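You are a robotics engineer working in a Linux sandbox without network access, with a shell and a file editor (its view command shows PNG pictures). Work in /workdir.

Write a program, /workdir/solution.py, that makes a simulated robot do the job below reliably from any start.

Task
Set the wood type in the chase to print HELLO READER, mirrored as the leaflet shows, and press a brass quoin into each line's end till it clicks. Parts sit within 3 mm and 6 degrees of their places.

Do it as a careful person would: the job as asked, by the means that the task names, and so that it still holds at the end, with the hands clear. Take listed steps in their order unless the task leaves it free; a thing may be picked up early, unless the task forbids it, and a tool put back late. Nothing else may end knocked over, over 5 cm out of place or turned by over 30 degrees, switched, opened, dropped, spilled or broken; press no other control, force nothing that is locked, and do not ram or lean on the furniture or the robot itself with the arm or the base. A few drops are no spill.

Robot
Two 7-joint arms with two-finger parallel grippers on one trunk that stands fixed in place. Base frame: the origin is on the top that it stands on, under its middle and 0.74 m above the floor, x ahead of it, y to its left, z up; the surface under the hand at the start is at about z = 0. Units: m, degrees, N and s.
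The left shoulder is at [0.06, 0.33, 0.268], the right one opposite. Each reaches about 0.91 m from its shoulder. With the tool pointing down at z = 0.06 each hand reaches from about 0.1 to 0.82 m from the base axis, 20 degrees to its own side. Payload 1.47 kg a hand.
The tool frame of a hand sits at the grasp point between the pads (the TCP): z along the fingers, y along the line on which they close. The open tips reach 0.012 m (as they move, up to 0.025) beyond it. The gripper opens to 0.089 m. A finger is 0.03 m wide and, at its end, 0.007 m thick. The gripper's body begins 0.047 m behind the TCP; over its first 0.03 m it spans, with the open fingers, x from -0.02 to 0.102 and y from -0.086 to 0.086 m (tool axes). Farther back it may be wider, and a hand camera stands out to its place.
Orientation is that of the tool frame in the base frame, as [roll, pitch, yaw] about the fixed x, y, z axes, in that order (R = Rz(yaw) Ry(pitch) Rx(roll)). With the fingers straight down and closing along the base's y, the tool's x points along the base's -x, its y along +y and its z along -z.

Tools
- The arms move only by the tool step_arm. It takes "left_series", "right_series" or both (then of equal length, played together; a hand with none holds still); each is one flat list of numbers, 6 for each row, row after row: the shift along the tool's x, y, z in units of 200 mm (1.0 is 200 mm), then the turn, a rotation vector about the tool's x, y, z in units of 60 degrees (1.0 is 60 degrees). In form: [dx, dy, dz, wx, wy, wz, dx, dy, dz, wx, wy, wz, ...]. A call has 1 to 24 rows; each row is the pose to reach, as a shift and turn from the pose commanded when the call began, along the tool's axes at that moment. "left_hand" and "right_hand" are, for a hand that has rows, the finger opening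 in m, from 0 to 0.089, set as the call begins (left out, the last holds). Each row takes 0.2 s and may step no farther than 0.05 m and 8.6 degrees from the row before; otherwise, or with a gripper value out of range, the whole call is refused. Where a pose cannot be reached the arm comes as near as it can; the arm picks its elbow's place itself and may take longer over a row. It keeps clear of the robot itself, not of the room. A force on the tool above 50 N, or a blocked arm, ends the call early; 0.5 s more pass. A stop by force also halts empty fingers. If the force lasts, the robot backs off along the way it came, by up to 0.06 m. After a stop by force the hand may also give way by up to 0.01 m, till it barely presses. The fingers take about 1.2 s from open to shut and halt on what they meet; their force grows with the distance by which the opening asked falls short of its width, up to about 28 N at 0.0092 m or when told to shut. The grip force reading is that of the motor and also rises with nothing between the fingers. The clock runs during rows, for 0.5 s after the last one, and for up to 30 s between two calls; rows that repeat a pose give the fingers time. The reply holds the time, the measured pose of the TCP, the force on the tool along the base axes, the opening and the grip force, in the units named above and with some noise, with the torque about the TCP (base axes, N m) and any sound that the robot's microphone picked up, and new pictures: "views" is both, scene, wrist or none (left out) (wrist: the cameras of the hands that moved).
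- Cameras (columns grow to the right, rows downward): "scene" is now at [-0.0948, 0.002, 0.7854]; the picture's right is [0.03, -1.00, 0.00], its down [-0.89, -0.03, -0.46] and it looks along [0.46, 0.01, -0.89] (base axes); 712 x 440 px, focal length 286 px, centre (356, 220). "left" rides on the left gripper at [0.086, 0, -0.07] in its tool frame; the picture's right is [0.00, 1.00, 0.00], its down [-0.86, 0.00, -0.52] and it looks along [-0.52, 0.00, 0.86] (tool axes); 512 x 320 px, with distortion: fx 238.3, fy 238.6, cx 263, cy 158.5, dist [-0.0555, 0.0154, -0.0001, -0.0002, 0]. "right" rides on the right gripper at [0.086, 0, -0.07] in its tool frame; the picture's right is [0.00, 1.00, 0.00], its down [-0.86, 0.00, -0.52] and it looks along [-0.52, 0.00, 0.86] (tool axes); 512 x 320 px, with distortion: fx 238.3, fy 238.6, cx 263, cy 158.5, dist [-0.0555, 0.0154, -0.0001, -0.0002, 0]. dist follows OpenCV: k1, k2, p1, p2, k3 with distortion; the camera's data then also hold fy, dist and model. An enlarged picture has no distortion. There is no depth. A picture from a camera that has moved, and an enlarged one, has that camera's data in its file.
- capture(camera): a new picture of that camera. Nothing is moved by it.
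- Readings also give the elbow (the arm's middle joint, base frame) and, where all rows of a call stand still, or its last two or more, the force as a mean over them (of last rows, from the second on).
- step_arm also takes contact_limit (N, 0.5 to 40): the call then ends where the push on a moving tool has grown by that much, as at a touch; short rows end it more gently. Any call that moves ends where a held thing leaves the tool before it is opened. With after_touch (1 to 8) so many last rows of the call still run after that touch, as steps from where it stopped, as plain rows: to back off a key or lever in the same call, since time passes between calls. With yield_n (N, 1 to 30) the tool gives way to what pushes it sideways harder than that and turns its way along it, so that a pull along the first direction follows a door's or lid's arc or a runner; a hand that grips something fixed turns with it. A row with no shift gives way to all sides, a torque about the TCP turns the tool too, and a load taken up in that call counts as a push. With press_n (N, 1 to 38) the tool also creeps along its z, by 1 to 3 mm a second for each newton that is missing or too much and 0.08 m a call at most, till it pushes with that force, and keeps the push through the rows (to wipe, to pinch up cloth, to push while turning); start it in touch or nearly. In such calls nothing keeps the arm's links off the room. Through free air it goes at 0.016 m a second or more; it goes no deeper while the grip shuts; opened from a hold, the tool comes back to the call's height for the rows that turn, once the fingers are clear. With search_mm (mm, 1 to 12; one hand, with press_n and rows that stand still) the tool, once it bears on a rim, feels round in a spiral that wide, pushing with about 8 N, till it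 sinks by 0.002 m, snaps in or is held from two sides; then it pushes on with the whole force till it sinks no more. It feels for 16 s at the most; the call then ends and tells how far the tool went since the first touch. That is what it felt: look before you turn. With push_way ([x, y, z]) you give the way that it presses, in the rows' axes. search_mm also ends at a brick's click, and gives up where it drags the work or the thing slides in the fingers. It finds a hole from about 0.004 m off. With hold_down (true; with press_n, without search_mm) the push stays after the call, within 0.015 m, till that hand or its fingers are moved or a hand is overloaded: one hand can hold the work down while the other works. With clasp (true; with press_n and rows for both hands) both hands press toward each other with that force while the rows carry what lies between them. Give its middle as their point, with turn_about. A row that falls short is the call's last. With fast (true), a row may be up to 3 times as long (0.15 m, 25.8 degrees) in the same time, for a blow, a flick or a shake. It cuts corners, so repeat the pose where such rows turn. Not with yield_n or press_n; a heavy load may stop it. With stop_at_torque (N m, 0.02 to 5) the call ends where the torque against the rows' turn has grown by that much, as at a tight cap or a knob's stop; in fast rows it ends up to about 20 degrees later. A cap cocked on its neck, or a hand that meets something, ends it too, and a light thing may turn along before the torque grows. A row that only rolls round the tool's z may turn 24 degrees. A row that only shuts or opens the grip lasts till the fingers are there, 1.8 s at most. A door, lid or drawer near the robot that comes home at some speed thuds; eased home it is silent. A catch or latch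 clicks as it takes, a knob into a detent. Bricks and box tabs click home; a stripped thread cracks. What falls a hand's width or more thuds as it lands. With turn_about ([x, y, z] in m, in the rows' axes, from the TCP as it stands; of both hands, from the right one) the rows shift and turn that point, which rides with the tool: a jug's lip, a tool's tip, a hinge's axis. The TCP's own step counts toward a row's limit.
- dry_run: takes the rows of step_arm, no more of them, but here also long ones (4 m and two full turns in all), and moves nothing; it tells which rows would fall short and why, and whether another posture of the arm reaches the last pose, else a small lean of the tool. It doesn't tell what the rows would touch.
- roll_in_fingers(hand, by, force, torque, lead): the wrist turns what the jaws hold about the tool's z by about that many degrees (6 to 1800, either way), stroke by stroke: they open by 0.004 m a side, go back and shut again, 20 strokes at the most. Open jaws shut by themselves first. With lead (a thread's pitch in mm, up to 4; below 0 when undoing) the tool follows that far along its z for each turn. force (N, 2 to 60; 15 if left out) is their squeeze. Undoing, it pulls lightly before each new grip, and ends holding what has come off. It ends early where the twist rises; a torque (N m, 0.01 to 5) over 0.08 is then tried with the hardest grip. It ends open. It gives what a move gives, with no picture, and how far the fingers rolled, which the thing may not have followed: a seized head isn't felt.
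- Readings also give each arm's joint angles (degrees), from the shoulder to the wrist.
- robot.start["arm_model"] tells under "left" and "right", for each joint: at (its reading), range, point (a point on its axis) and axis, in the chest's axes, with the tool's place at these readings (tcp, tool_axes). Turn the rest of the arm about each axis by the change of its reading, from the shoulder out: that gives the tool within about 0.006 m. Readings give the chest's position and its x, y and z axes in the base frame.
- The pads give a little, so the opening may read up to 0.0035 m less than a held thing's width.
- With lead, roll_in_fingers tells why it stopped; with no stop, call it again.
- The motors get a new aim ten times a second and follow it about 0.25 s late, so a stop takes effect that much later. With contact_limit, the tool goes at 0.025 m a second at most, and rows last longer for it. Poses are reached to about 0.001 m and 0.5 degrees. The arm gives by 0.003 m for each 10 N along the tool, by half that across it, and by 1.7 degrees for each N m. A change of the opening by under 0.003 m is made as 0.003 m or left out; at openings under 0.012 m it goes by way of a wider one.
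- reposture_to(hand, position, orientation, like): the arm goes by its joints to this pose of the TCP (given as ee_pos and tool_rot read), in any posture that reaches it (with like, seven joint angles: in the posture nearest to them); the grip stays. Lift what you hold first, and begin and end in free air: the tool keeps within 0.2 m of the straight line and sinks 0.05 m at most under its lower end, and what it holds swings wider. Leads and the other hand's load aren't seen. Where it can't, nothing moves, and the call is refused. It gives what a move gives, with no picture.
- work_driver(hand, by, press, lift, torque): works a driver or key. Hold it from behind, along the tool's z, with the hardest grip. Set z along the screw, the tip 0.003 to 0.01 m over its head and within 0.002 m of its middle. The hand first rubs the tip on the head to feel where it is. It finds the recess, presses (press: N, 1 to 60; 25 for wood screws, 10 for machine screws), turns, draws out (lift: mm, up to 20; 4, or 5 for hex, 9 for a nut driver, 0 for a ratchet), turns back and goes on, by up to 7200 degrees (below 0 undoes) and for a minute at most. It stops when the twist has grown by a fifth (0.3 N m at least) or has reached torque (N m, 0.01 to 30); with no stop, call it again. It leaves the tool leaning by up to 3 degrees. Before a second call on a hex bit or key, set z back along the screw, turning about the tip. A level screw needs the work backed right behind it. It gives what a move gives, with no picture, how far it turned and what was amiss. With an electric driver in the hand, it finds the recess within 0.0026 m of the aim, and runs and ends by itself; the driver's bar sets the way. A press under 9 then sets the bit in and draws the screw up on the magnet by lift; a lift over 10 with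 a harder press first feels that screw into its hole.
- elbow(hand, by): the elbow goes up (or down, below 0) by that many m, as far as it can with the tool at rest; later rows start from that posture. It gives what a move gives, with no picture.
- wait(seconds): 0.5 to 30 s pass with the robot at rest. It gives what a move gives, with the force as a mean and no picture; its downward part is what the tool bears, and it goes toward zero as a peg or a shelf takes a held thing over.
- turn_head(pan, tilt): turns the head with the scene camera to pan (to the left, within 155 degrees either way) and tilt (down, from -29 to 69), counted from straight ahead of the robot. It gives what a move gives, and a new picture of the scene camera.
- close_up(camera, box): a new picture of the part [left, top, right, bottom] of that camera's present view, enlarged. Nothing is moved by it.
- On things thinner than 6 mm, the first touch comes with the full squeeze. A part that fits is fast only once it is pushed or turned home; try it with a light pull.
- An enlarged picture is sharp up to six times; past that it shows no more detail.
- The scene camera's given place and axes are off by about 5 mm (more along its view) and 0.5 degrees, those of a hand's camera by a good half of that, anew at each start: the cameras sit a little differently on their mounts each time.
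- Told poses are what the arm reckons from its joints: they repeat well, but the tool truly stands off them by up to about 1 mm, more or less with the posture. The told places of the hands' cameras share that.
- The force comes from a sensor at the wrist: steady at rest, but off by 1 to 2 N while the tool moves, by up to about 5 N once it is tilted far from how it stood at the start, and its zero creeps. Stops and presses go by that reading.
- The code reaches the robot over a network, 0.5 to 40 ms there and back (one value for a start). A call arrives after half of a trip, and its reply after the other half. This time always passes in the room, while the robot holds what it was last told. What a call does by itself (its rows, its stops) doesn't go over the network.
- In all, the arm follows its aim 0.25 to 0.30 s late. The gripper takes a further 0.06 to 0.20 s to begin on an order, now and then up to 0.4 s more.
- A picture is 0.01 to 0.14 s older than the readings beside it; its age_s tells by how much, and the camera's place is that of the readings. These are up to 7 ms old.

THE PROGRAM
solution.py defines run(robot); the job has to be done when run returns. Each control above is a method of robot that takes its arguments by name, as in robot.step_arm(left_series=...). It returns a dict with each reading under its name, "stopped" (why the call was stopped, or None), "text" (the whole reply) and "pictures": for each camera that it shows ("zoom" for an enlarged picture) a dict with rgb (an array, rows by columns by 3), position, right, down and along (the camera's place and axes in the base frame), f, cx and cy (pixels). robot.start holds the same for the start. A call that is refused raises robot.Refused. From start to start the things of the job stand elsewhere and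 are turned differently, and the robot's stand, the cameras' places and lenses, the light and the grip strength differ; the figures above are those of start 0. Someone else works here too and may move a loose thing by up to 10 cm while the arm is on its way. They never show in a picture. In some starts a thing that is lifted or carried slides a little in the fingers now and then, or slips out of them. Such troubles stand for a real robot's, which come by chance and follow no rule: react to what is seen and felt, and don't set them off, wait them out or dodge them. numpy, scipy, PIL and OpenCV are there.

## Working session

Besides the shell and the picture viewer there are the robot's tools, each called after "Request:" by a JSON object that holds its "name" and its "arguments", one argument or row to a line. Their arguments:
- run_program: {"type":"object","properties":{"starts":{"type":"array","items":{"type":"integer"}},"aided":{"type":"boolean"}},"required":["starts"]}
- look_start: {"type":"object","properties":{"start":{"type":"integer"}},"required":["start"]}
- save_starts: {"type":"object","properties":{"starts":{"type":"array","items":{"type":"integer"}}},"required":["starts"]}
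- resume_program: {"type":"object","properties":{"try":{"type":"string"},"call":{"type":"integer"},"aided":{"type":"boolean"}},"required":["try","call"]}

Start 0 reads:
time_s: 0.0
left_ee_pos: [0.3779, 0.103, 0.2902]
left_tool_rot: [180.0, -0.1, -179.9]
left_contact_force: [0.0, 0.0, 0.0]
left_ft_torque: [0.0, 0.0, 0.0]
left_opening: 0.0888
left_gripper_force: 0.1
left_joint angles: [48.9, -17.3, -11.8, 124.0, -3.6, 73.1, -141.3]
left_elbow: [0.043, 0.366, 0.5631]
right_ee_pos: [0.4343, -0.2809, 0.24]
right_tool_rot: [180.0, 0.0, 180.0]
right_contact_force: [0.0, 0.0, 0.0]
right_ft_torque: [0.0, 0.0, 0.0]
right_opening: 0.0888
right_gripper_force: 0.1
right_joint angles: [84.6, -46.7, -60.6, 130.5, -40.1, 80.0, -137.6]
right_elbow: [0.0871, -0.5291, 0.488]
chest position: [-0.0, 0.0001, 0.2682]
chest axes: [[1.0, 0.0, 0.0], [0.0, 1.0, 0.0], [0.0, 0.0, 1.0]]
head pan, tilt: [1.8, 62.7]
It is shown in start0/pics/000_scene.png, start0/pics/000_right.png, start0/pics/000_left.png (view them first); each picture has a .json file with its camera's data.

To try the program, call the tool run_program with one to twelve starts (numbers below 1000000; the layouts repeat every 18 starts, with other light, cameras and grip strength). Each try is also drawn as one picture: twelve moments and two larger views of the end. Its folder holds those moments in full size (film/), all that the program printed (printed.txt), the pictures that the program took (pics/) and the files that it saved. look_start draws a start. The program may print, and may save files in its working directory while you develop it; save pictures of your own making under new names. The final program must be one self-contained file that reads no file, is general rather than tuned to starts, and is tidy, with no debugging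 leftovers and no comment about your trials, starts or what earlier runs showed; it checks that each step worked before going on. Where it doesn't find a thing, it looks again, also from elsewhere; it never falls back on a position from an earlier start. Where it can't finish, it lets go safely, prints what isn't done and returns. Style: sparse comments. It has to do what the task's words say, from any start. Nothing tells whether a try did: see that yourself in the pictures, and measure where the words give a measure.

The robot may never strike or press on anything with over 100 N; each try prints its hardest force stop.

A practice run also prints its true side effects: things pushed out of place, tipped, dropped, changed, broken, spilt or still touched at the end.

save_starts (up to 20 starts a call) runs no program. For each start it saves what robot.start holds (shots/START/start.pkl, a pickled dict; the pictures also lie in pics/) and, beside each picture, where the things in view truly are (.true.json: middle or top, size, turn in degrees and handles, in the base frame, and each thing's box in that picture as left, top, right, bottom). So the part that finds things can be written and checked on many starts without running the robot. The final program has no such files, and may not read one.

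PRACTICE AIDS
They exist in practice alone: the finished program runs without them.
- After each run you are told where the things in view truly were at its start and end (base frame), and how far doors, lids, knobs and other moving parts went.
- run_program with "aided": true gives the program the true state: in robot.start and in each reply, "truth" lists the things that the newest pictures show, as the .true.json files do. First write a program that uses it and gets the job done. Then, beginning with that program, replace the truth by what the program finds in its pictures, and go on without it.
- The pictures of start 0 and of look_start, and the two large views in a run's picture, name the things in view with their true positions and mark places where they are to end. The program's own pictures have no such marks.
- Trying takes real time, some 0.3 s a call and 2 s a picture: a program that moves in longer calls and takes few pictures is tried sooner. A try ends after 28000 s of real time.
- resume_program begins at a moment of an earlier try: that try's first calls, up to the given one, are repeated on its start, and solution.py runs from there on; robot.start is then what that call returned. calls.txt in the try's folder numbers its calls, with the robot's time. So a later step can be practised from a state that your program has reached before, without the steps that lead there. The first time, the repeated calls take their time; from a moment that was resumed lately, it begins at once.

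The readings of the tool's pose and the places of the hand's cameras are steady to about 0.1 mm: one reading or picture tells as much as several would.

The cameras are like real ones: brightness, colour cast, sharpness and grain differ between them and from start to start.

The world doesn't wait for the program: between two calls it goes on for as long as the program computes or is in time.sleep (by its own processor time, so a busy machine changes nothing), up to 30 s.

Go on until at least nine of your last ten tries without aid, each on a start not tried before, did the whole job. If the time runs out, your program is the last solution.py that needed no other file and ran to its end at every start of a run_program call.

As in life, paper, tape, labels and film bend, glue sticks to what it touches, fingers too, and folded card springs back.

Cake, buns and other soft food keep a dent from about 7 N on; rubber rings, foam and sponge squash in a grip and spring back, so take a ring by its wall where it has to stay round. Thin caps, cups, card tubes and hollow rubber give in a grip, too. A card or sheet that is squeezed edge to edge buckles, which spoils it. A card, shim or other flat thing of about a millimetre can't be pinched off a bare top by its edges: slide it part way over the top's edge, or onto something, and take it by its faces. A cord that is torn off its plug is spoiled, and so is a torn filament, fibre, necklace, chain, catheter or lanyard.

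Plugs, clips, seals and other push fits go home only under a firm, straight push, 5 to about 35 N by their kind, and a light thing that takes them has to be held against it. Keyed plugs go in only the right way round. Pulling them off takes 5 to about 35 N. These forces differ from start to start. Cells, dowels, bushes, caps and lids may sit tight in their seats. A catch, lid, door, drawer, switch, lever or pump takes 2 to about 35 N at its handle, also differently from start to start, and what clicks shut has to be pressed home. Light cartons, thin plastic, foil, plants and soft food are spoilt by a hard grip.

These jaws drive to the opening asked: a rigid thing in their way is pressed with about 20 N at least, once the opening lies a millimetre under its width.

```bash
cd /workdir; ls -laR . | head -50; cat start0/pics/*.json; nproc; free -g; python3 -V
```

```text
.:
total 16
drwxr-xr-x  4 agent agent 4096 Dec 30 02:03 .
drwxr-xr-x 22 root  root  4096 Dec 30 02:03 ..
drwxr-xr-x  2 agent agent 4096 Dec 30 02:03 pics
drwxr-xr-x  3 agent agent 4096 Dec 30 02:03 start0

./pics:
total 8
drwxr-xr-x 2 agent agent 4096 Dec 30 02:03 .
drwxr-xr-x 4 agent agent 4096 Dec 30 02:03 ..

./start0:
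total 12
drwxr-xr-x 3 agent agent 4096 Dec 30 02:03 .
drwxr-xr-x 4 agent agent 4096 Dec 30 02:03 ..
drwxr-xr-x 2 agent agent 4096 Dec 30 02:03 pics

./start0/pics:
total 992
drwxr-xr-x 2 agent agent   4096 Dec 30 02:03 .
drwxr-xr-x 3 agent agent   4096 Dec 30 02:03 ..
-rw-r--r-- 1 agent agent    275 Jan  1  1970 000_left.json
-rw-r--r-- 1 agent agent 266358 Jan  1  1970 000_left.png
-rw-r--r-- 1 agent agent    275 Jan  1  1970 000_right.json
-rw-r--r-- 1 agent agent 269467 Jan  1  1970 000_right.png
-rw-r--r-- 1 agent agent    197 Jan  1  1970 000_scene.json
-rw-r--r-- 1 agent agent 454445 Jan  1  1970 000_scene.png
{"position": [0.2926, 0.1026, 0.3605], "right": [0.0011, 1.0, 0.0008], "down": [0.8564, -0.0013, 0.5164], "along": [0.5164, 0.0002, -0.8564], "f": 238.3, "cx": 263.0, "cy": 158.5, "fy": 238.6, "dist": [-0.0555, 0.0154, -0.0001, -0.0002, 0], "model": "radial", "age_s": 0.089}{"position": [0.3491, -0.2809, 0.3106], "right": [0.0024, 1.0, -0.0], "down": [0.8551, -0.0021, 0.5185], "along": [0.5185, -0.0013, -0.8551], "f": 238.3, "cx": 263.0, "cy": 158.5, "fy": 238.6, "dist": [-0.0555, 0.0154, -0.0001, -0.0002, 0], "model": "radial", "age_s": 0.094}{"position": [-0.0948, 0.002, 0.7854], "right": [0.0315, -0.9995, 0.0], "down": [-0.8878, -0.028, -0.4593], "along": [0.4591, 0.0145, -0.8883], "f": 285.8, "cx": 356.0, "cy": 220.0, "age_s": 0.081}2
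               total        used        free      shared  buff/cache   available
Mem:               3           0           3           0           0           3
Swap:              0           0           0
Python 3.13.15
```

View /workdir/start0/pics/000_scene.png

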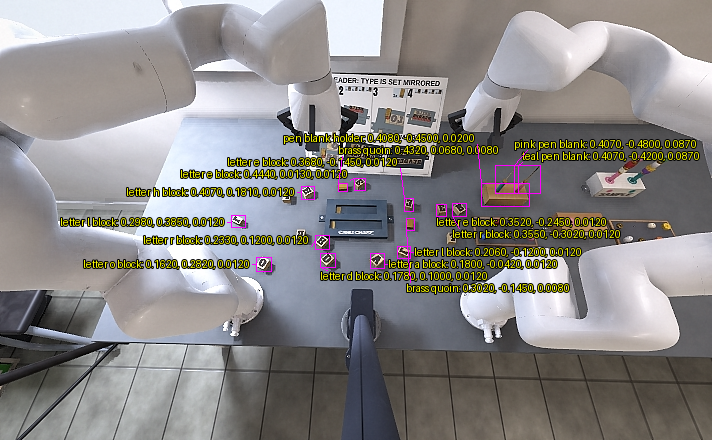

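View /workdir/start0/pics/000_right.png

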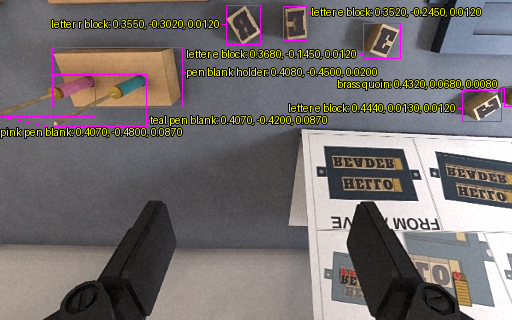

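View /workdir/start0/pics/000_left.png

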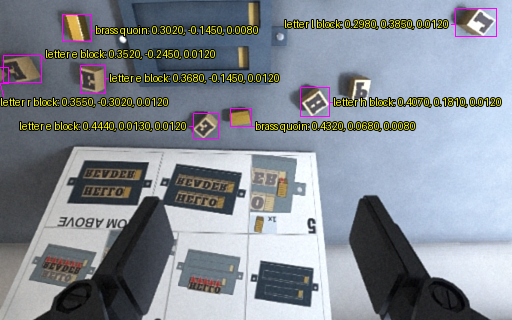

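Request:
{"name": "save_starts", "arguments": {
  "starts": [0,1,2,3,4,5,6,7,8,9,10,11,12,13,14,15,16,17]
}}

```text
shots/0: start.pkl, pics/000_scene.true.json, pics/000_right.true.json, pics/000_left.true.json
shots/1: start.pkl, pics/000_scene.true.json, pics/000_right.true.json, pics/000_left.true.json
shots/2: start.pkl, pics/000_scene.true.json, pics/000_right.true.json, pics/000_left.true.json
shots/3: start.pkl, pics/000_scene.true.json, pics/000_right.true.json, pics/000_left.true.json
shots/4: start.pkl, pics/000_scene.true.json, pics/000_right.true.json, pics/000_left.true.json
shots/5: start.pkl, pics/000_scene.true.json, pics/000_right.true.json, pics/000_left.true.json
shots/6: start.pkl, pics/000_scene.true.json, pics/000_right.true.json, pics/000_left.true.json
shots/7: start.pkl, pics/000_scene.true.json, pics/000_right.true.json, pics/000_left.true.json
shots/8: start.pkl, pics/000_scene.true.json, pics/000_right.true.json, pics/000_left.true.json
shots/9: start.pkl, pics/000_scene.true.json, pics/000_right.true.json, pics/000_left.true.json
shots/10: start.pkl, pics/000_scene.true.json, pics/000_right.true.json, pics/000_left.true.json
shots/11: start.pkl, pics/000_scene.true.json, pics/000_right.true.json, pics/000_left.true.json
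shots/12: start.pkl, pics/000_scene.true.json, pics/000_right.true.json, pics/000_left.true.json
shots/13: start.pkl, pics/000_scene.true.json, pics/000_right.true.json, pics/000_left.true.json
shots/14: start.pkl, pics/000_scene.true.json, pics/000_right.true.json, pics/000_left.true.json
shots/15: start.pkl, pics/000_scene.true.json, pics/000_right.true.json, pics/000_left.true.json
shots/16: start.pkl, pics/000_scene.true.json, pics/000_right.true.json, pics/000_left.true.json
shots/17: start.pkl, pics/000_scene.true.json, pics/000_right.true.json, pics/000_left.true.json
```

Request:
{"name": "look_start", "arguments": {
  "start": 1
}}

```text
time_s: 0.0
left_ee_pos: [0.3357, 0.2011, 0.3485]
left_tool_rot: [-179.9, -0.1, 180.0]
left_contact_force: [0.0, 0.0, 0.0]
left_ft_torque: [0.0, 0.0, 0.0]
left_opening: 0.0887
left_gripper_force: 0.0
left_joint angles: [65.7, -39.6, -27.2, 126.7, -16.8, 89.6, -135.8]
left_elbow: [0.02, 0.4771, 0.5241]
right_ee_pos: [0.3836, -0.0786, 0.3174]
right_tool_rot: [180.0, 0.1, -180.0]
right_contact_force: [0.0, 0.0, 0.0]
right_ft_torque: [0.0, 0.0, 0.0]
right_opening: 0.0887
right_gripper_force: 0.0
right_joint angles: [41.7, -13.6, -3.4, 116.5, -0.8, 77.0, -141.4]
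right_elbow: [0.049, -0.3439, 0.565]
chest position: [0.0002, -0.0, 0.2681]
chest axes: [[1.0, 0.0, 0.0], [0.0, 1.0, 0.0], [0.0, 0.0, 1.0]]
head pan, tilt: [3.4, 63.5]
pictures: runs/002_start1/pics/000_scene.png, runs/002_start1/pics/000_right.png, runs/002_start1/pics/000_left.png
```

```bash
cd /workdir; ls -R shots/0 runs; cat shots/0/pics/000_scene.true.json; echo; python3 -c "
import pickle
s=pickle.load(open('shots/0/start.pkl','rb'))
for k,v in s.items():
    if k=='pictures':
        for c,p in v.items():
            print(c,{a:(b if a!='rgb' else b.shape) for a,b in p.items()})
    else: print(k,repr(v))
"; pip list 2>/dev/null
```

```text
runs:
002_start1

runs/002_start1:
pics

runs/002_start1/pics:
000_left.json
000_left.png
000_right.json
000_right.png
000_scene.json
000_scene.png

shots/0:
pics
start.pkl

shots/0/pics:
000_left.json
000_left.png
000_left.true.json
000_right.json
000_right.png
000_right.true.json
000_scene.json
000_scene.png
000_scene.true.json
{"time_s": 0.0, "things": [{"name": "letter h block", "centre": [0.407, 0.181, 0.012], "size": [0.026, 0.03, 0.023], "yaw": -142.0, "tilt": 0, "foot_top_z": [0.0, 0.023], "box": [301, 186, 314, 199]}, {"name": "letter e block", "centre": [0.352, -0.245, 0.012], "size": [0.021, 0.03, 0.023], "yaw": 98.0, "tilt": 0, "foot_top_z": [0.0, 0.023], "box": [436, 204, 446, 216]}, {"name": "letter l block", "centre": [0.298, 0.385, 0.012], "size": [0.02, 0.03, 0.023], "yaw": 156.0, "tilt": 0, "foot_top_z": [0.0, 0.023], "box": [231, 215, 245, 227]}, {"name": "letter l block", "centre": [0.206, -0.12, 0.012], "size": [0.02, 0.03, 0.023], "yaw": 155.0, "tilt": 0, "foot_top_z": [0.0, 0.023], "box": [397, 246, 410, 258]}, {"name": "letter o block", "centre": [0.162, 0.282, 0.012], "size": [0.024, 0.03, 0.023], "yaw":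 -114.0, "tilt": 0, "foot_top_z": [0.0, 0.023], "box": [256, 257, 271, 271]}, {"name": "letter r block", "centre": [0.355, -0.302, 0.012], "size": [0.024, 0.03, 0.023], "yaw": 122.0, "tilt": 0, "foot_top_z": [0.0, 0.023], "box": [452, 203, 466, 216]}, {"name": "letter e block", "centre": [0.444, 0.013, 0.012], "size": [0.021, 0.03, 0.023], "yaw": 42.0, "tilt": 0, "foot_top_z": [0.0, 0.023], "box": [354, 178, 365, 190]}, {"name": "letter a block", "centre": [0.18, -0.042, 0.012], "size": [0.027, 0.03, 0.023], "yaw": -135.0, "tilt": 0, "foot_top_z": [0.0, 0.023], "box": [370, 253, 384, 268]}, {"name": "letter d block", "centre": [0.178, 0.1, 0.012], "size": [0.025, 0.03, 0.023], "yaw": 46.0, "tilt": 0, "foot_top_z": [0.0, 0.023], "box": [320, 253, 335, 267]}, {"name": "letter e block", "centre": [0.368, -0.145, 0.012], "size": [0.021, 0.03, 0.023], "yaw": -106.0, "tilt": 0, "foot_top_z": [0.0, 0.023], "box": [404, 198, 413, 211]}, {"name": "letter r block", "centre": [0.233, 0.12, 0.012], "size": [0.024, 0.03, 0.023], "yaw": 54.0, "tilt": 0, "foot_top_z": [0.0, 0.023], "box": [315, 235, 329, 249]}, {"name": "brass quoin", "centre": [0.432, 0.068, 0.008], "size": [0.016, 0.03, 0.02], "yaw": -172.0, "tilt": 90, "foot_top_z": [0.0, 0.016], "box": [338, 183, 347, 191]}, {"name": "brass quoin", "centre": [0.302, -0.145, 0.008], "size": [0.016, 0.03, 0.02], "yaw": -95.0, "tilt": 90, "foot_top_z": [0.0, 0.016], "box": [406, 218, 414, 230]}, {"name": "teal pen blank", "centre": [0.407, -0.42, 0.087], "size": [0.012, 0.012, 0.164], "yaw": -90.0, "tilt": 0, "foot_top_z": [0.005, 0.169], "box": [495, 165, 518, 193]}, {"name": "pink pen blank", "centre": [0.407, -0.48, 0.087], "size": [0.012, 0.012, 0.164], "yaw": -90.0, "tilt": 0, "foot_top_z": [0.005, 0.169], "box": [514, 165, 540,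 193]}, {"name": "pen blank holder", "centre": [0.408, -0.45, 0.02], "size": [0.12, 0.06, 0.04], "yaw": -90.0, "tilt": 0, "foot_top_z": [0.0, 0.04], "box": [481, 183, 529, 206]}]}
stopped None
text 'time_s: 0.0\nleft_ee_pos: [0.3779, 0.103, 0.2902]\nleft_tool_rot: [180.0, -0.1, -179.9]\nleft_contact_force: [0.0, 0.0, 0.0]\nleft_ft_torque: [0.0, 0.0, 0.0]\nleft_opening: 0.0888\nleft_gripper_force: 0.1\nleft_joint angles: [48.9, -17.3, -11.8, 124.0, -3.6, 73.1, -141.3]\nleft_elbow: [0.043, 0.366, 0.5631]\nright_ee_pos: [0.4343, -0.2809, 0.24]\nright_tool_rot: [180.0, 0.0, 180.0]\nright_contact_force: [0.0, 0.0, 0.0]\nright_ft_torque: [0.0, 0.0, 0.0]\nright_opening: 0.0888\nright_gripper_force: 0.1\nright_joint angles: [84.6, -46.7, -60.6, 130.5, -40.1, 80.0, -137.6]\nright_elbow: [0.0871, -0.5291, 0.488]\nchest position: [-0.0, 0.0001, 0.2682]\nchest axes: [[1.0, 0.0, 0.0], [0.0, 1.0, 0.0], [0.0, 0.0, 1.0]]\nhead pan, tilt: [1.8, 62.7]'
time_s 0.0
left_ee_pos [0.3779, 0.103, 0.2902]
left_tool_rot [180.0, -0.1, -179.9]
left_contact_force [0.0, 0.0, 0.0]
left_ft_torque [0.0, 0.0, 0.0]
left_opening 0.0888
left_gripper_force 0.1
left_joint angles [48.9, -17.3, -11.8, 124.0, -3.6, 73.1, -141.3]
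left_elbow [0.043, 0.366, 0.5631]
right_ee_pos [0.4343, -0.2809, 0.24]
right_tool_rot [180.0, 0.0, 180.0]
right_contact_force [0.0, 0.0, 0.0]
right_ft_torque [0.0, 0.0, 0.0]
right_opening 0.0888
right_gripper_force 0.1
right_joint angles [84.6, -46.7, -60.6, 130.5, -40.1, 80.0, -137.6]
right_elbow [0.0871, -0.5291, 0.488]
chest position [-0.0, 0.0001, 0.2682]
chest axes [[1.0, 0.0, 0.0], [0.0, 1.0, 0.0], [0.0, 0.0, 1.0]]
head pan, tilt [1.8, 62.7]
scene {'position': array([-0.0948,  0.002 ,  0.7854]), 'right': array([ 0.0315, -0.9995,  0.    ]), 'down': array([-0.8878, -0.028 , -0.4593]), 'along': array([ 0.4591,  0.0145, -0.8883]), 'f': 285.8, 'cx': 356.0, 'cy': 220.0, 'age_s': 0.081, 'rgb': (440, 712, 3)}
right {'position': array([ 0.3491, -0.2809,  0.3106]), 'right': array([ 0.0024,  1.    , -0.    ]), 'down': array([ 0.8551, -0.0021,  0.5185]), 'along': array([ 0.5185, -0.0013, -0.8551]), 'f': 238.3, 'cx': 263.0, 'cy': 158.5, 'fy': 238.6, 'dist': array([-0.0555,  0.0154, -0.0001, -0.0002,  0.    ]), 'model': 'radial', 'age_s': 0.094, 'rgb': (320, 512, 3)}
left {'position': array([0.2926, 0.1026, 0.3605]), 'right': array([1.1e-03, 1.0e+00, 8.0e-04]), 'down': array([ 0.8564, -0.0013,  0.5164]), 'along': array([ 5.164e-01,  2.000e-04, -8.564e-01]), 'f': 238.3, 'cx': 263.0, 'cy': 158.5, 'fy': 238.6, 'dist': array([-0.0555,  0.0154, -0.0001, -0.0002,  0.    ]), 'model': 'radial', 'age_s': 0.089, 'rgb': (320, 512, 3)}
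arm_model {'left': {'at': [48.88, -17.33, -11.75, 123.98, -3.58, 73.13, -141.25], 'range': [[-175.0, 175.0], [-116.0, 118.0], [-175.0, 175.0], [-3.0, 181.0], [-175.0, 175.0], [-95.0, 178.0], [-175.0, 175.0]], 'point': [[0.06, 0.33, 0.0], [0.06, 0.33, 0.0], [0.0026, 0.3958, 0.2797], [0.0429, 0.3658, 0.295], [0.3192, 0.1507, 0.2691], [0.3192, 0.1507, 0.2691], [0.3784, 0.1032, 0.172]], 'axis': [[0.0, 0.0, -1.0], [0.7533, 0.6576, 0.0], [0.1959, -0.2244, -0.9546], [0.6097, 0.7903, -0.0607], [-0.7464, 0.5982, 0.2917], [0.6252, 0.7805, -0.0009], [0.0018, -0.0003, 1.0]], 'slides': [False, False, False, False, False, False, False], 'tcp': [0.3781, 0.1032, 0.0222], 'tool_axes': [[-1.0, -0.001, 0.0018], [-0.001, 1.0, 0.0003], [-0.0018, 0.0003, -1.0]]}, 'right': {'at': [84.61, -46.67, -60.59, 130.45, -40.11, 80.0, -137.64], 'range': [[-175.0, 175.0], [-116.0, 118.0], [-175.0, 175.0], [-3.0, 181.0], [-175.0, 175.0], [-95.0, 178.0], [-175.0, 175.0]], 'point': [[0.06, -0.33, 0.0], [0.06, -0.33, 0.0], [0.04, -0.5422, 0.2011], [0.0872, -0.5289, 0.2198], [0.3778, -0.3318, 0.2189], [0.3778, -0.3318, 0.2189], [0.4341, -0.2807, 0.1219]], 'axis': [[0.0, 0.0, 1.0], [-0.9956, 0.0939, 0.0], [-0.0683, -0.7242, 0.6862], [-0.4328, 0.6412, 0.6337], [0.7283, 0.663, -0.1734], [-0.6733, 0.7394, -0.001], [0.0008, -0.0006, -1.0]], 'slides': [False, False, False, False, False, False, False], 'tcp': [0.4342, -0.2807, -0.0279], 'tool_axes': [[-1.0, 0.0006, -0.0008], [0.0006, 1.0, -0.0006], [0.0008, -0.0006, -1.0]]}}
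```

View /workdir/runs/002_start1/pics/000_scene.png

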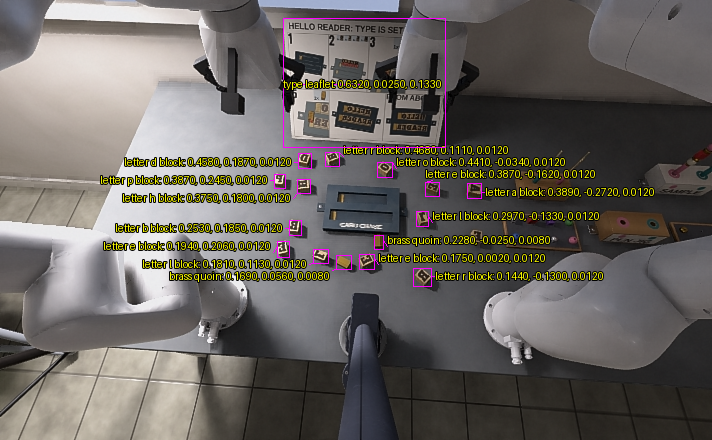

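```bash
cd /workdir; python3 -c "
import json,glob
for s in range(18):
    th={}
    for f in glob.glob(f'shots/{s}/pics/*.true.json'):
        for t in json.load(open(f))['things']:
            th[(t['name'],tuple(t['centre']))]=t
    print('---',s,len(th))
    if s in (1,2,3):
        for k,t in sorted(th.items()):
            print(' ',{a:b for a,b in t.items() if a!='box'})
    else:
        print('  ', ' | '.join(sorted(set(k[0].replace('letter ','').replace(' block','') for k in th))))
"
python3 -c "
from PIL import Image
for g in range(3):
    M=Image.new('RGB',(712*2,440*3))
    for i in range(6):
        M.paste(Image.open(f'shots/{g*6+i}/pics/000_scene.png'),((i%2)*712,(i//2)*440))
    M.save(f'/tmp/m{g}.png')
"; python3 -c "import cv2,scipy,numpy;print(cv2.__version__,scipy.__version__,numpy.__version__)"; fc-list | head -30
```

```text
--- 0 16
   a | brass quoin | d | e | h | l | o | pen blank holder | pink pen blank | r | teal pen blank
--- 1 16
  {'name': 'brass quoin', 'centre': [0.169, 0.056, 0.008], 'size': [0.016, 0.03, 0.02], 'yaw': 155.0, 'tilt': 90, 'foot_top_z': [0.0, 0.016]}
  {'name': 'brass quoin', 'centre': [0.228, -0.025, 0.008], 'size': [0.016, 0.03, 0.02], 'yaw': -85.0, 'tilt': 90, 'foot_top_z': [0.0, 0.016]}
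  {'name': 'letter a block', 'centre': [0.389, -0.272, 0.012], 'size': [0.027, 0.03, 0.023], 'yaw': 169.0, 'tilt': 0, 'foot_top_z': [0.0, 0.023]}
  {'name': 'letter b block', 'centre': [0.253, 0.185, 0.012], 'size': [0.023, 0.03, 0.023], 'yaw': -90.0, 'tilt': 0, 'foot_top_z': [0.0, 0.023]}
  {'name': 'letter d block', 'centre': [0.458, 0.187, 0.012], 'size': [0.025, 0.03, 0.023], 'yaw': -99.0, 'tilt': 0, 'foot_top_z': [0.0, 0.023]}
  {'name': 'letter e block', 'centre': [0.175, 0.002, 0.012], 'size': [0.021, 0.03, 0.023], 'yaw': -151.0, 'tilt': 0, 'foot_top_z': [0.0, 0.023]}
  {'name': 'letter e block', 'centre': [0.194, 0.206, 0.012], 'size': [0.021, 0.03, 0.023], 'yaw': -72.0, 'tilt': 0, 'foot_top_z': [0.0, 0.023]}
  {'name': 'letter e block', 'centre': [0.387, -0.162, 0.012], 'size': [0.021, 0.03, 0.023], 'yaw': -20.0, 'tilt': 0, 'foot_top_z': [0.0, 0.023]}
  {'name': 'letter h block', 'centre': [0.375, 0.18, 0.012], 'size': [0.026, 0.03, 0.023], 'yaw': 11.0, 'tilt': 0, 'foot_top_z': [0.0, 0.023]}
  {'name': 'letter l block', 'centre': [0.181, 0.113, 0.012], 'size': [0.02, 0.03, 0.023], 'yaw': 163.0, 'tilt': 0, 'foot_top_z': [0.0, 0.023]}
  {'name': 'letter l block', 'centre': [0.297, -0.133, 0.012], 'size': [0.02, 0.03, 0.023], 'yaw': 106.0, 'tilt': 0, 'foot_top_z': [0.0, 0.023]}
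  {'name': 'letter o block', 'centre': [0.441, -0.034, 0.012], 'size': [0.024, 0.03, 0.023], 'yaw': -35.0, 'tilt': 0, 'foot_top_z': [0.0, 0.023]}
  {'name': 'letter p block', 'centre': [0.387, 0.245, 0.012], 'size': [0.022, 0.03, 0.023], 'yaw': -89.0, 'tilt': 0, 'foot_top_z': [0.0, 0.023]}
  {'name': 'letter r block', 'centre': [0.144, -0.13, 0.012], 'size': [0.024, 0.03, 0.023], 'yaw': -40.0, 'tilt': 0, 'foot_top_z': [0.0, 0.023]}
  {'name': 'letter r block', 'centre': [0.468, 0.111, 0.012], 'size': [0.024, 0.03, 0.023], 'yaw': -150.0, 'tilt': 0, 'foot_top_z': [0.0, 0.023]}
  {'name': 'type leaflet', 'centre': [0.632, 0.025, 0.133], 'size': [0.42, 0.193, 0.265], 'yaw': -90.0, 'tilt': 0, 'foot_top_z': [0.0, 0.265]}
--- 2 16
  {'name': 'blue ball bead', 'centre': [0.509, -0.426, 0.016], 'size': [0.018, 0.018, 0.016], 'yaw': -45.0, 'tilt': 0, 'foot_top_z': [0.008, 0.024]}
  {'name': 'brass quoin', 'centre': [0.221, -0.334, 0.008], 'size': [0.016, 0.03, 0.02], 'yaw': 144.0, 'tilt': 90, 'foot_top_z': [0.0, 0.016]}
  {'name': 'brass quoin', 'centre': [0.358, 0.007, 0.008], 'size': [0.016, 0.03, 0.02], 'yaw': 69.0, 'tilt': 90, 'foot_top_z': [0.0, 0.016]}
  {'name': 'letter a block', 'centre': [0.331, -0.456, 0.012], 'size': [0.027, 0.03, 0.023], 'yaw': 26.0, 'tilt': 0, 'foot_top_z': [0.0, 0.023]}
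  {'name': 'letter d block', 'centre': [0.241, 0.089, 0.012], 'size': [0.025, 0.03, 0.023], 'yaw': 41.0, 'tilt': 0, 'foot_top_z': [0.0, 0.023]}
  {'name': 'letter e block', 'centre': [0.065, 0.134, 0.012], 'size': [0.021, 0.03, 0.023], 'yaw': -154.0, 'tilt': 0, 'foot_top_z': [0.0, 0.023]}
  {'name': 'letter e block', 'centre': [0.372, -0.072, 0.012], 'size': [0.021, 0.03, 0.023], 'yaw': 10.0, 'tilt': 0, 'foot_top_z': [0.0, 0.023]}
  {'name': 'letter e block', 'centre': [0.39, -0.287, 0.012], 'size': [0.021, 0.03, 0.023], 'yaw': 171.0, 'tilt': 0, 'foot_top_z': [0.0, 0.023]}
  {'name': 'letter f block', 'centre': [0.437, -0.362, 0.012], 'size': [0.02, 0.03, 0.023], 'yaw': -50.0, 'tilt': 0, 'foot_top_z': [0.0, 0.023]}
  {'name': 'letter h block', 'centre': [0.135, -0.208, 0.012], 'size': [0.026, 0.03, 0.023], 'yaw': -54.0, 'tilt': 0, 'foot_top_z': [0.0, 0.023]}
  {'name': 'letter l block', 'centre': [0.309, -0.373, 0.012], 'size': [0.02, 0.03, 0.023], 'yaw': 179.0, 'tilt': 0, 'foot_top_z': [0.0, 0.023]}
  {'name': 'letter l block', 'centre': [0.409, -0.031, 0.012], 'size': [0.02, 0.03, 0.023], 'yaw': -44.0, 'tilt': 0, 'foot_top_z': [0.0, 0.023]}
  {'name': 'letter o block', 'centre': [0.186, 0.002, 0.012], 'size': [0.024, 0.03, 0.023], 'yaw': 122.0, 'tilt': 0, 'foot_top_z': [0.0, 0.023]}
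  {'name': 'letter r block', 'centre': [0.21, -0.231, 0.012], 'size': [0.024, 0.03, 0.023], 'yaw': -10.0, 'tilt': 0, 'foot_top_z': [0.0, 0.023]}
  {'name': 'letter r block', 'centre': [0.449, -0.108, 0.012], 'size': [0.024, 0.03, 0.023], 'yaw': 171.0, 'tilt': 0, 'foot_top_z': [0.0, 0.023]}
  {'name': 'type leaflet', 'centre': [0.519, 0.047, 0.133], 'size': [0.42, 0.193, 0.265], 'yaw': -45.0, 'tilt': 0, 'foot_top_z': [0.0, 0.265]}
--- 3 16
  {'name': 'brass quoin', 'centre': [0.426, -0.31, 0.008], 'size': [0.016, 0.03, 0.02], 'yaw': 47.0, 'tilt': 90, 'foot_top_z': [0.0, 0.016]}
  {'name': 'brass quoin', 'centre': [0.593, -0.348, 0.008], 'size': [0.016, 0.03, 0.02], 'yaw': -106.0, 'tilt': 90, 'foot_top_z': [0.0, 0.016]}
  {'name': 'letter a block', 'centre': [0.272, -0.294, 0.012], 'size': [0.027, 0.03, 0.023], 'yaw': -128.0, 'tilt': 0, 'foot_top_z': [0.0, 0.023]}
  {'name': 'letter d block', 'centre': [0.251, 0.141, 0.012], 'size': [0.025, 0.03, 0.023], 'yaw': 73.0, 'tilt': 0, 'foot_top_z': [0.0, 0.023]}
  {'name': 'letter e block', 'centre': [0.215, -0.281, 0.012], 'size': [0.021, 0.03, 0.023], 'yaw': 158.0, 'tilt': 0, 'foot_top_z': [0.0, 0.023]}
  {'name': 'letter e block', 'centre': [0.3, 0.038, 0.012], 'size': [0.021, 0.03, 0.023], 'yaw': -175.0, 'tilt': 0, 'foot_top_z': [0.0, 0.023]}
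  {'name': 'letter e block', 'centre': [0.494, -0.174, 0.012], 'size': [0.021, 0.03, 0.023], 'yaw': -88.0, 'tilt': 0, 'foot_top_z': [0.0, 0.023]}
  {'name': 'letter f block', 'centre': [0.508, -0.433, 0.012], 'size': [0.02, 0.03, 0.023], 'yaw': -50.0, 'tilt': 0, 'foot_top_z': [0.0, 0.023]}
  {'name': 'letter h block', 'centre': [0.114, 0.108, 0.012], 'size': [0.026, 0.03, 0.023], 'yaw': -53.0, 'tilt': 0, 'foot_top_z': [0.0, 0.023]}
  {'name': 'letter l block', 'centre': [0.281, -0.419, 0.012], 'size': [0.02, 0.03, 0.023], 'yaw': -161.0, 'tilt': 0, 'foot_top_z': [0.0, 0.023]}
  {'name': 'letter l block', 'centre': [0.368, -0.039, 0.012], 'size': [0.02, 0.03, 0.023], 'yaw': 100.0, 'tilt': 0, 'foot_top_z': [0.0, 0.023]}
  {'name': 'letter o block', 'centre': [0.006, -0.147, 0.012], 'size': [0.024, 0.03, 0.023], 'yaw': -109.0, 'tilt': 0, 'foot_top_z': [0.0, 0.023]}
  {'name': 'letter p block', 'centre': [0.242, 0.023, 0.012], 'size': [0.022, 0.03, 0.023], 'yaw': -44.0, 'tilt': 0, 'foot_top_z': [0.0, 0.023]}
  {'name': 'letter r block', 'centre': [0.24, -0.045, 0.012], 'size': [0.024, 0.03, 0.023], 'yaw': -88.0, 'tilt': 0, 'foot_top_z': [0.0, 0.023]}
  {'name': 'letter r block', 'centre': [0.243, -0.232, 0.012], 'size': [0.024, 0.03, 0.023], 'yaw': 103.0, 'tilt': 0, 'foot_top_z': [0.0, 0.023]}
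  {'name': 'type leaflet', 'centre': [0.632, -0.082, 0.133], 'size': [0.42, 0.193, 0.265], 'yaw': -45.0, 'tilt': 0, 'foot_top_z': [0.0, 0.265]}
--- 4 16
   a | b | brass quoin | d | e | h | l | o | p | r | type leaflet
--- 5 16
   a | brass quoin | d | e | h | l | o | p | r | teal pen blank | type leaflet
--- 6 16
   a | b | brass quoin | d | e | h | l | o | p | r | type leaflet
--- 7 16
   a | brass quoin | d | e | h | l | o | pen end knob | r | teal pen blank | type leaflet
--- 8 16
   a | brass quoin | d | e | h | l | o | pen blank holder | pink pen blank | r | teal pen blank
--- 9 16
   a | b | brass quoin | d | e | h | l | o | p | r | type leaflet
--- 10 16
   a | brass quoin | d | e | f | h | l | o | p | r | type leaflet
--- 11 16
   a | blue ball bead | brass quoin | d | e | f | h | l | pen end knob | r | type leaflet
--- 12 16
   a | b | brass quoin | d | e | h | l | o | p | r | teal pen blank
--- 13 16
   a | brass quoin | d | e | h | l | o | p | r | teal pen blank | type leaflet
--- 14 16
   a | b | brass quoin | d | e | h | l | o | p | r | type leaflet
--- 15 16
   a | brass quoin | d | e | f | h | l | o | p | r | type leaflet
--- 16 16
   a | b | brass quoin | d | e | h | l | o | p | r | type leaflet
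--- 17 16
   a | b | brass quoin | d | e | f | h | l | o | p | r
4.12.0 1.16.1 2.3.5bash: fc-list: command not found
```

View /tmp/m0.png

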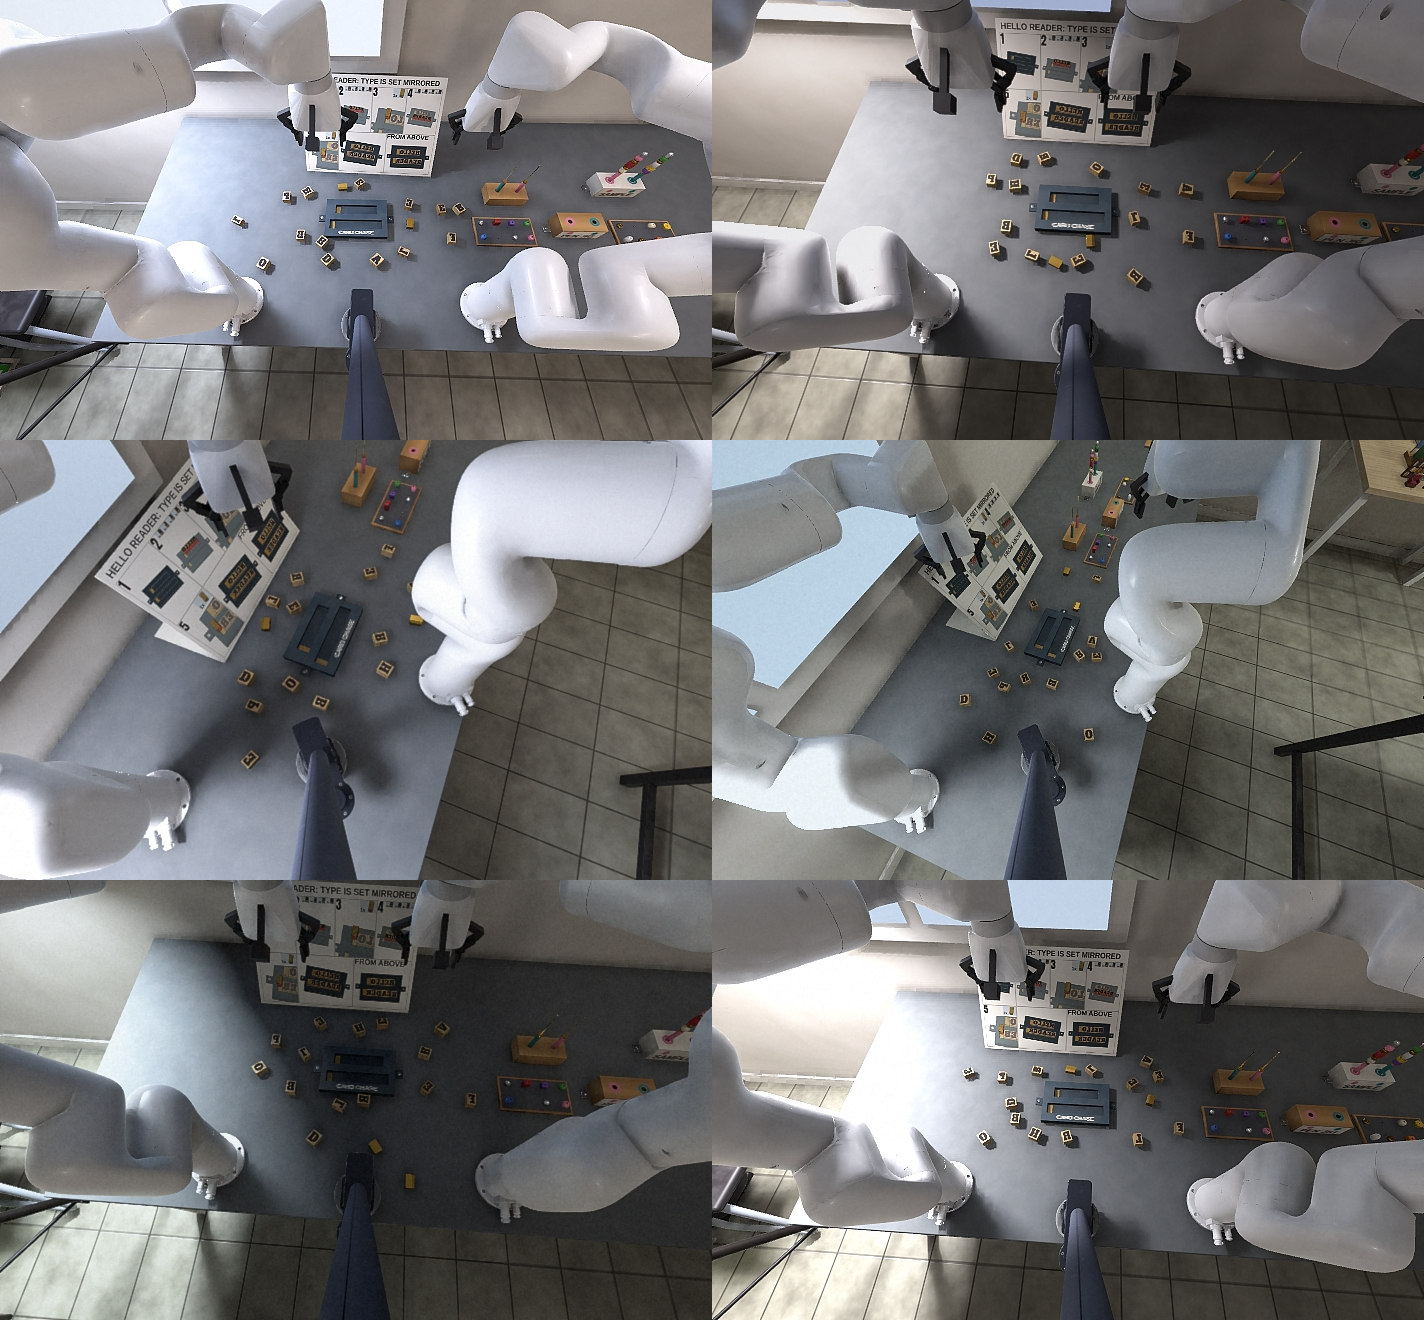

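View /tmp/m1.png

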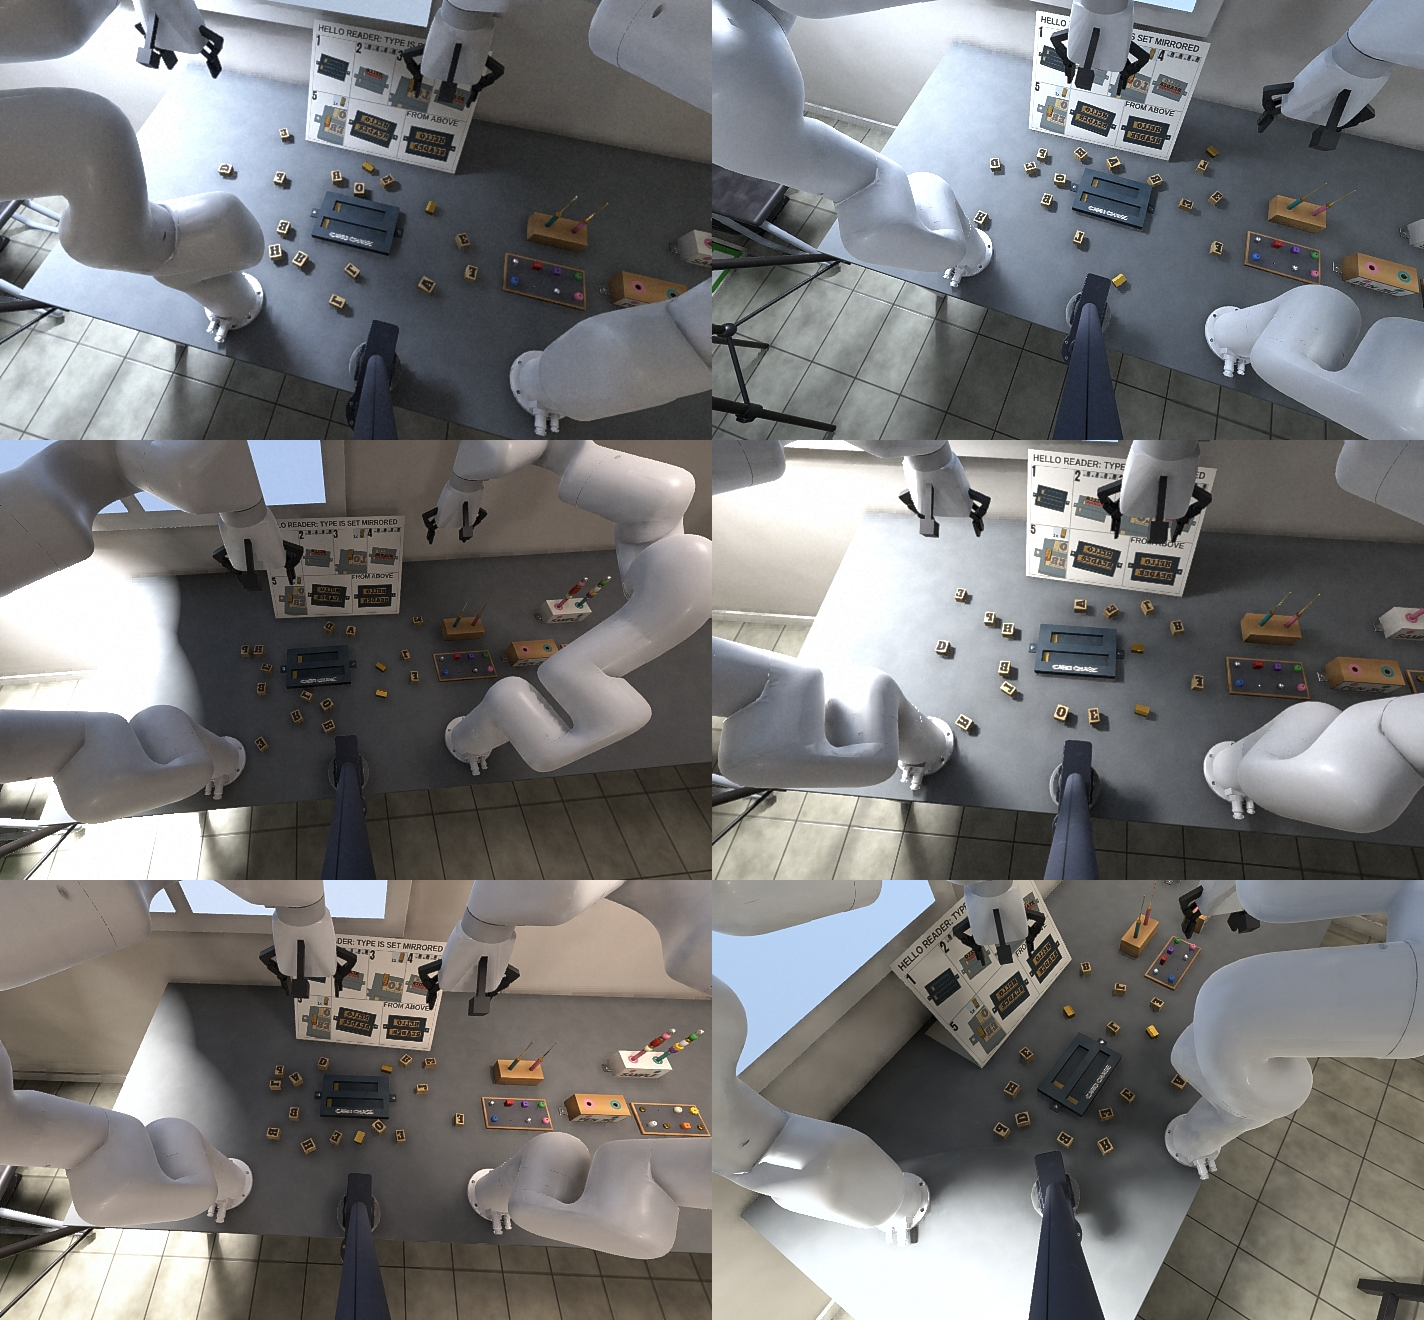

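View /tmp/m2.png

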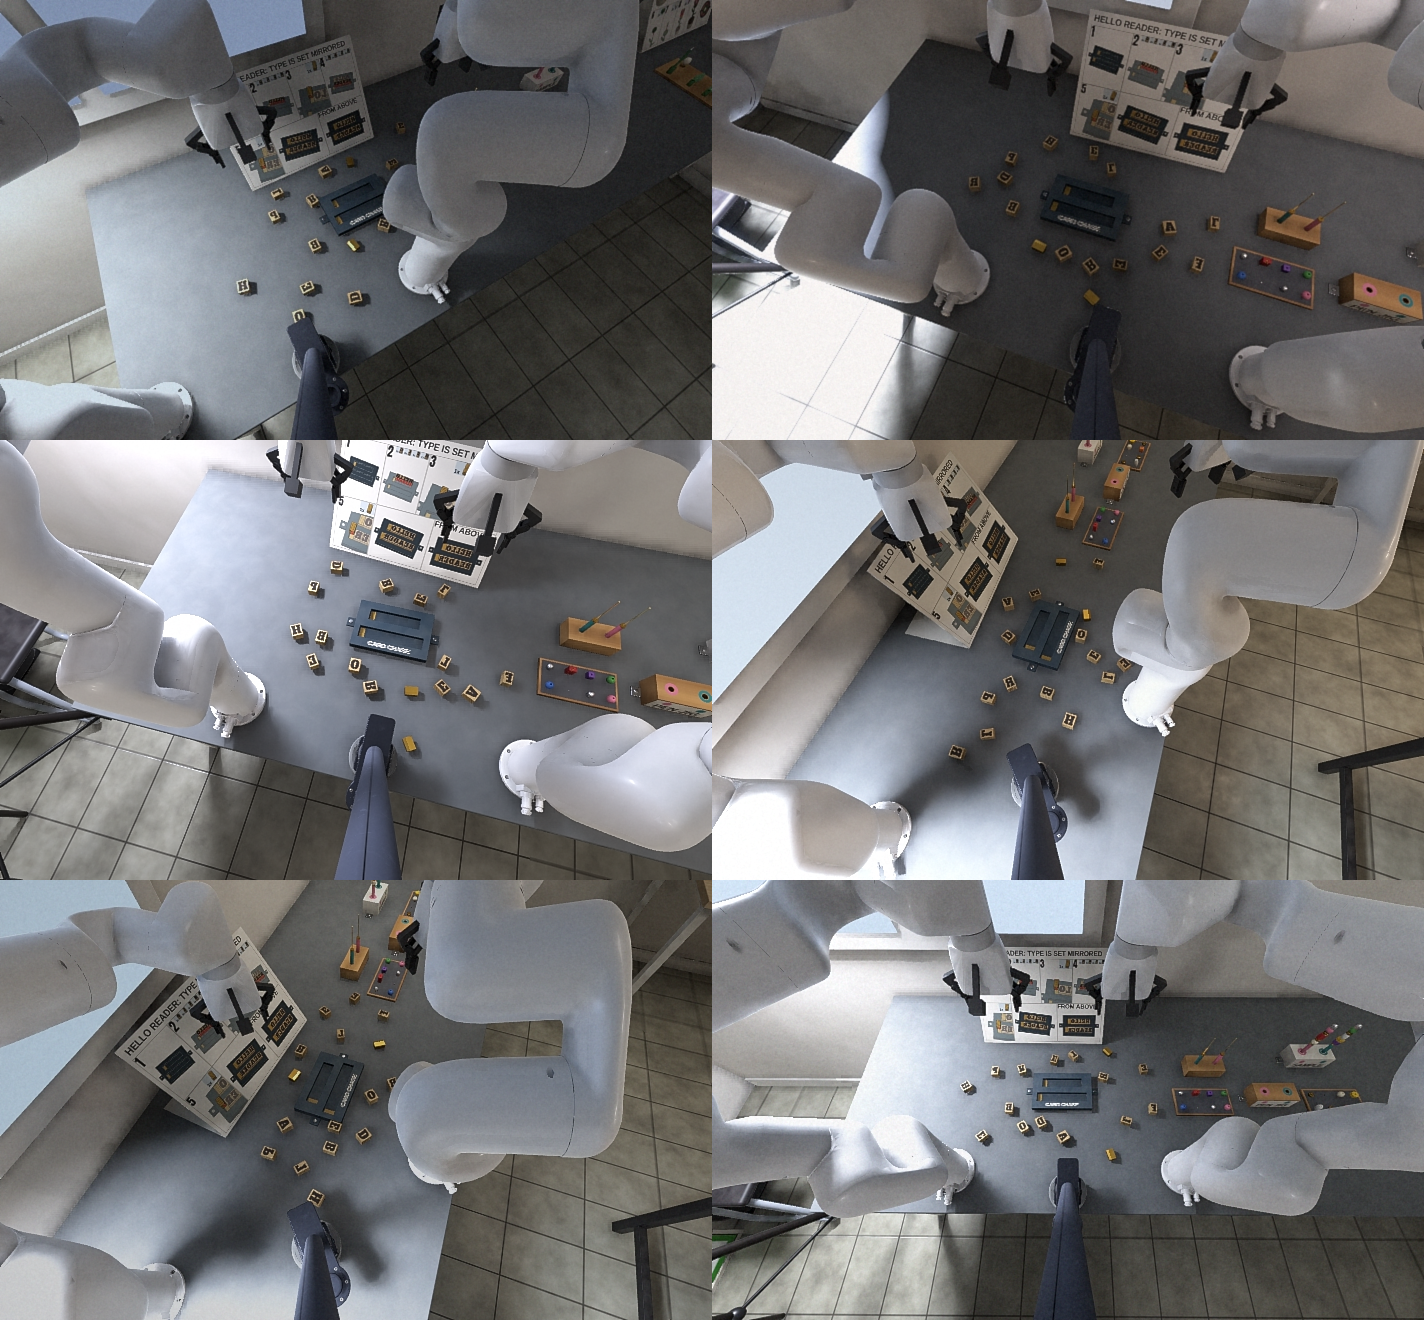

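```bash
cd /workdir; cat > solution.py <<'E'
import numpy as np, time
def run(robot):
    r=robot.close_up(camera='scene',box=[320,70,450,180]); 
    p=r['pictures']['zoom']; print({k:(v if k!='rgb' else v.shape) for k,v in p.items()}); print(r['text'])
    r=robot.close_up(camera='scene',box=[300,180,420,255]); 
    p=r['pictures']['zoom']; print({k:(v if k!='rgb' else v.shape) for k,v in p.items()}); print(r['time_s'] if 'time_s' in r else r.keys())
    for box in ([0,140,170,246],[150,140,320,246],[0,220,170,320],[150,220,320,320],[100,0,300,120]):
        r=robot.close_up(camera='left',box=box)
        p=r['pictures']['zoom']; print({k:(v if k!='rgb' else v.shape) for k,v in p.items()})
    for box in ([300,130,512,250],):
        r=robot.close_up(camera='right',box=box)
    r=robot.step_arm(left_series=[0.1,0.2,0,0,0,0, 0.2,0.4,0,0,0,0, 0.3,0.6,0,0,0,0,0.4,0.8,0,0,0,0,0.4,1.0,0,0,0,0],views='both')
    print(r['text']); print(r.keys())
    r=robot.close_up(camera='scene',box=[300,70,450,180]); 
    r=robot.close_up(camera='scene',box=[310,70,390,130]); 
    r=robot.close_up(camera='scene',box=[375,70,455,130]); 
    r=robot.close_up(camera='scene',box=[310,120,390,180]); 
    r=robot.close_up(camera='scene',box=[0,0,712,440]); 
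    p=r['pictures']['zoom']; print({k:(v if k!='rgb' else v.shape) for k,v in p.items()})
    r=robot.close_up(camera='scene',box=[200,100,500,400]); 
    p=r['pictures']['zoom']; print({k:(v if k!='rgb' else v.shape) for k,v in p.items()})
    print(robot.start.get('truth'))
    print([m for m in dir(robot)])
E
```

```text
(no output)
```

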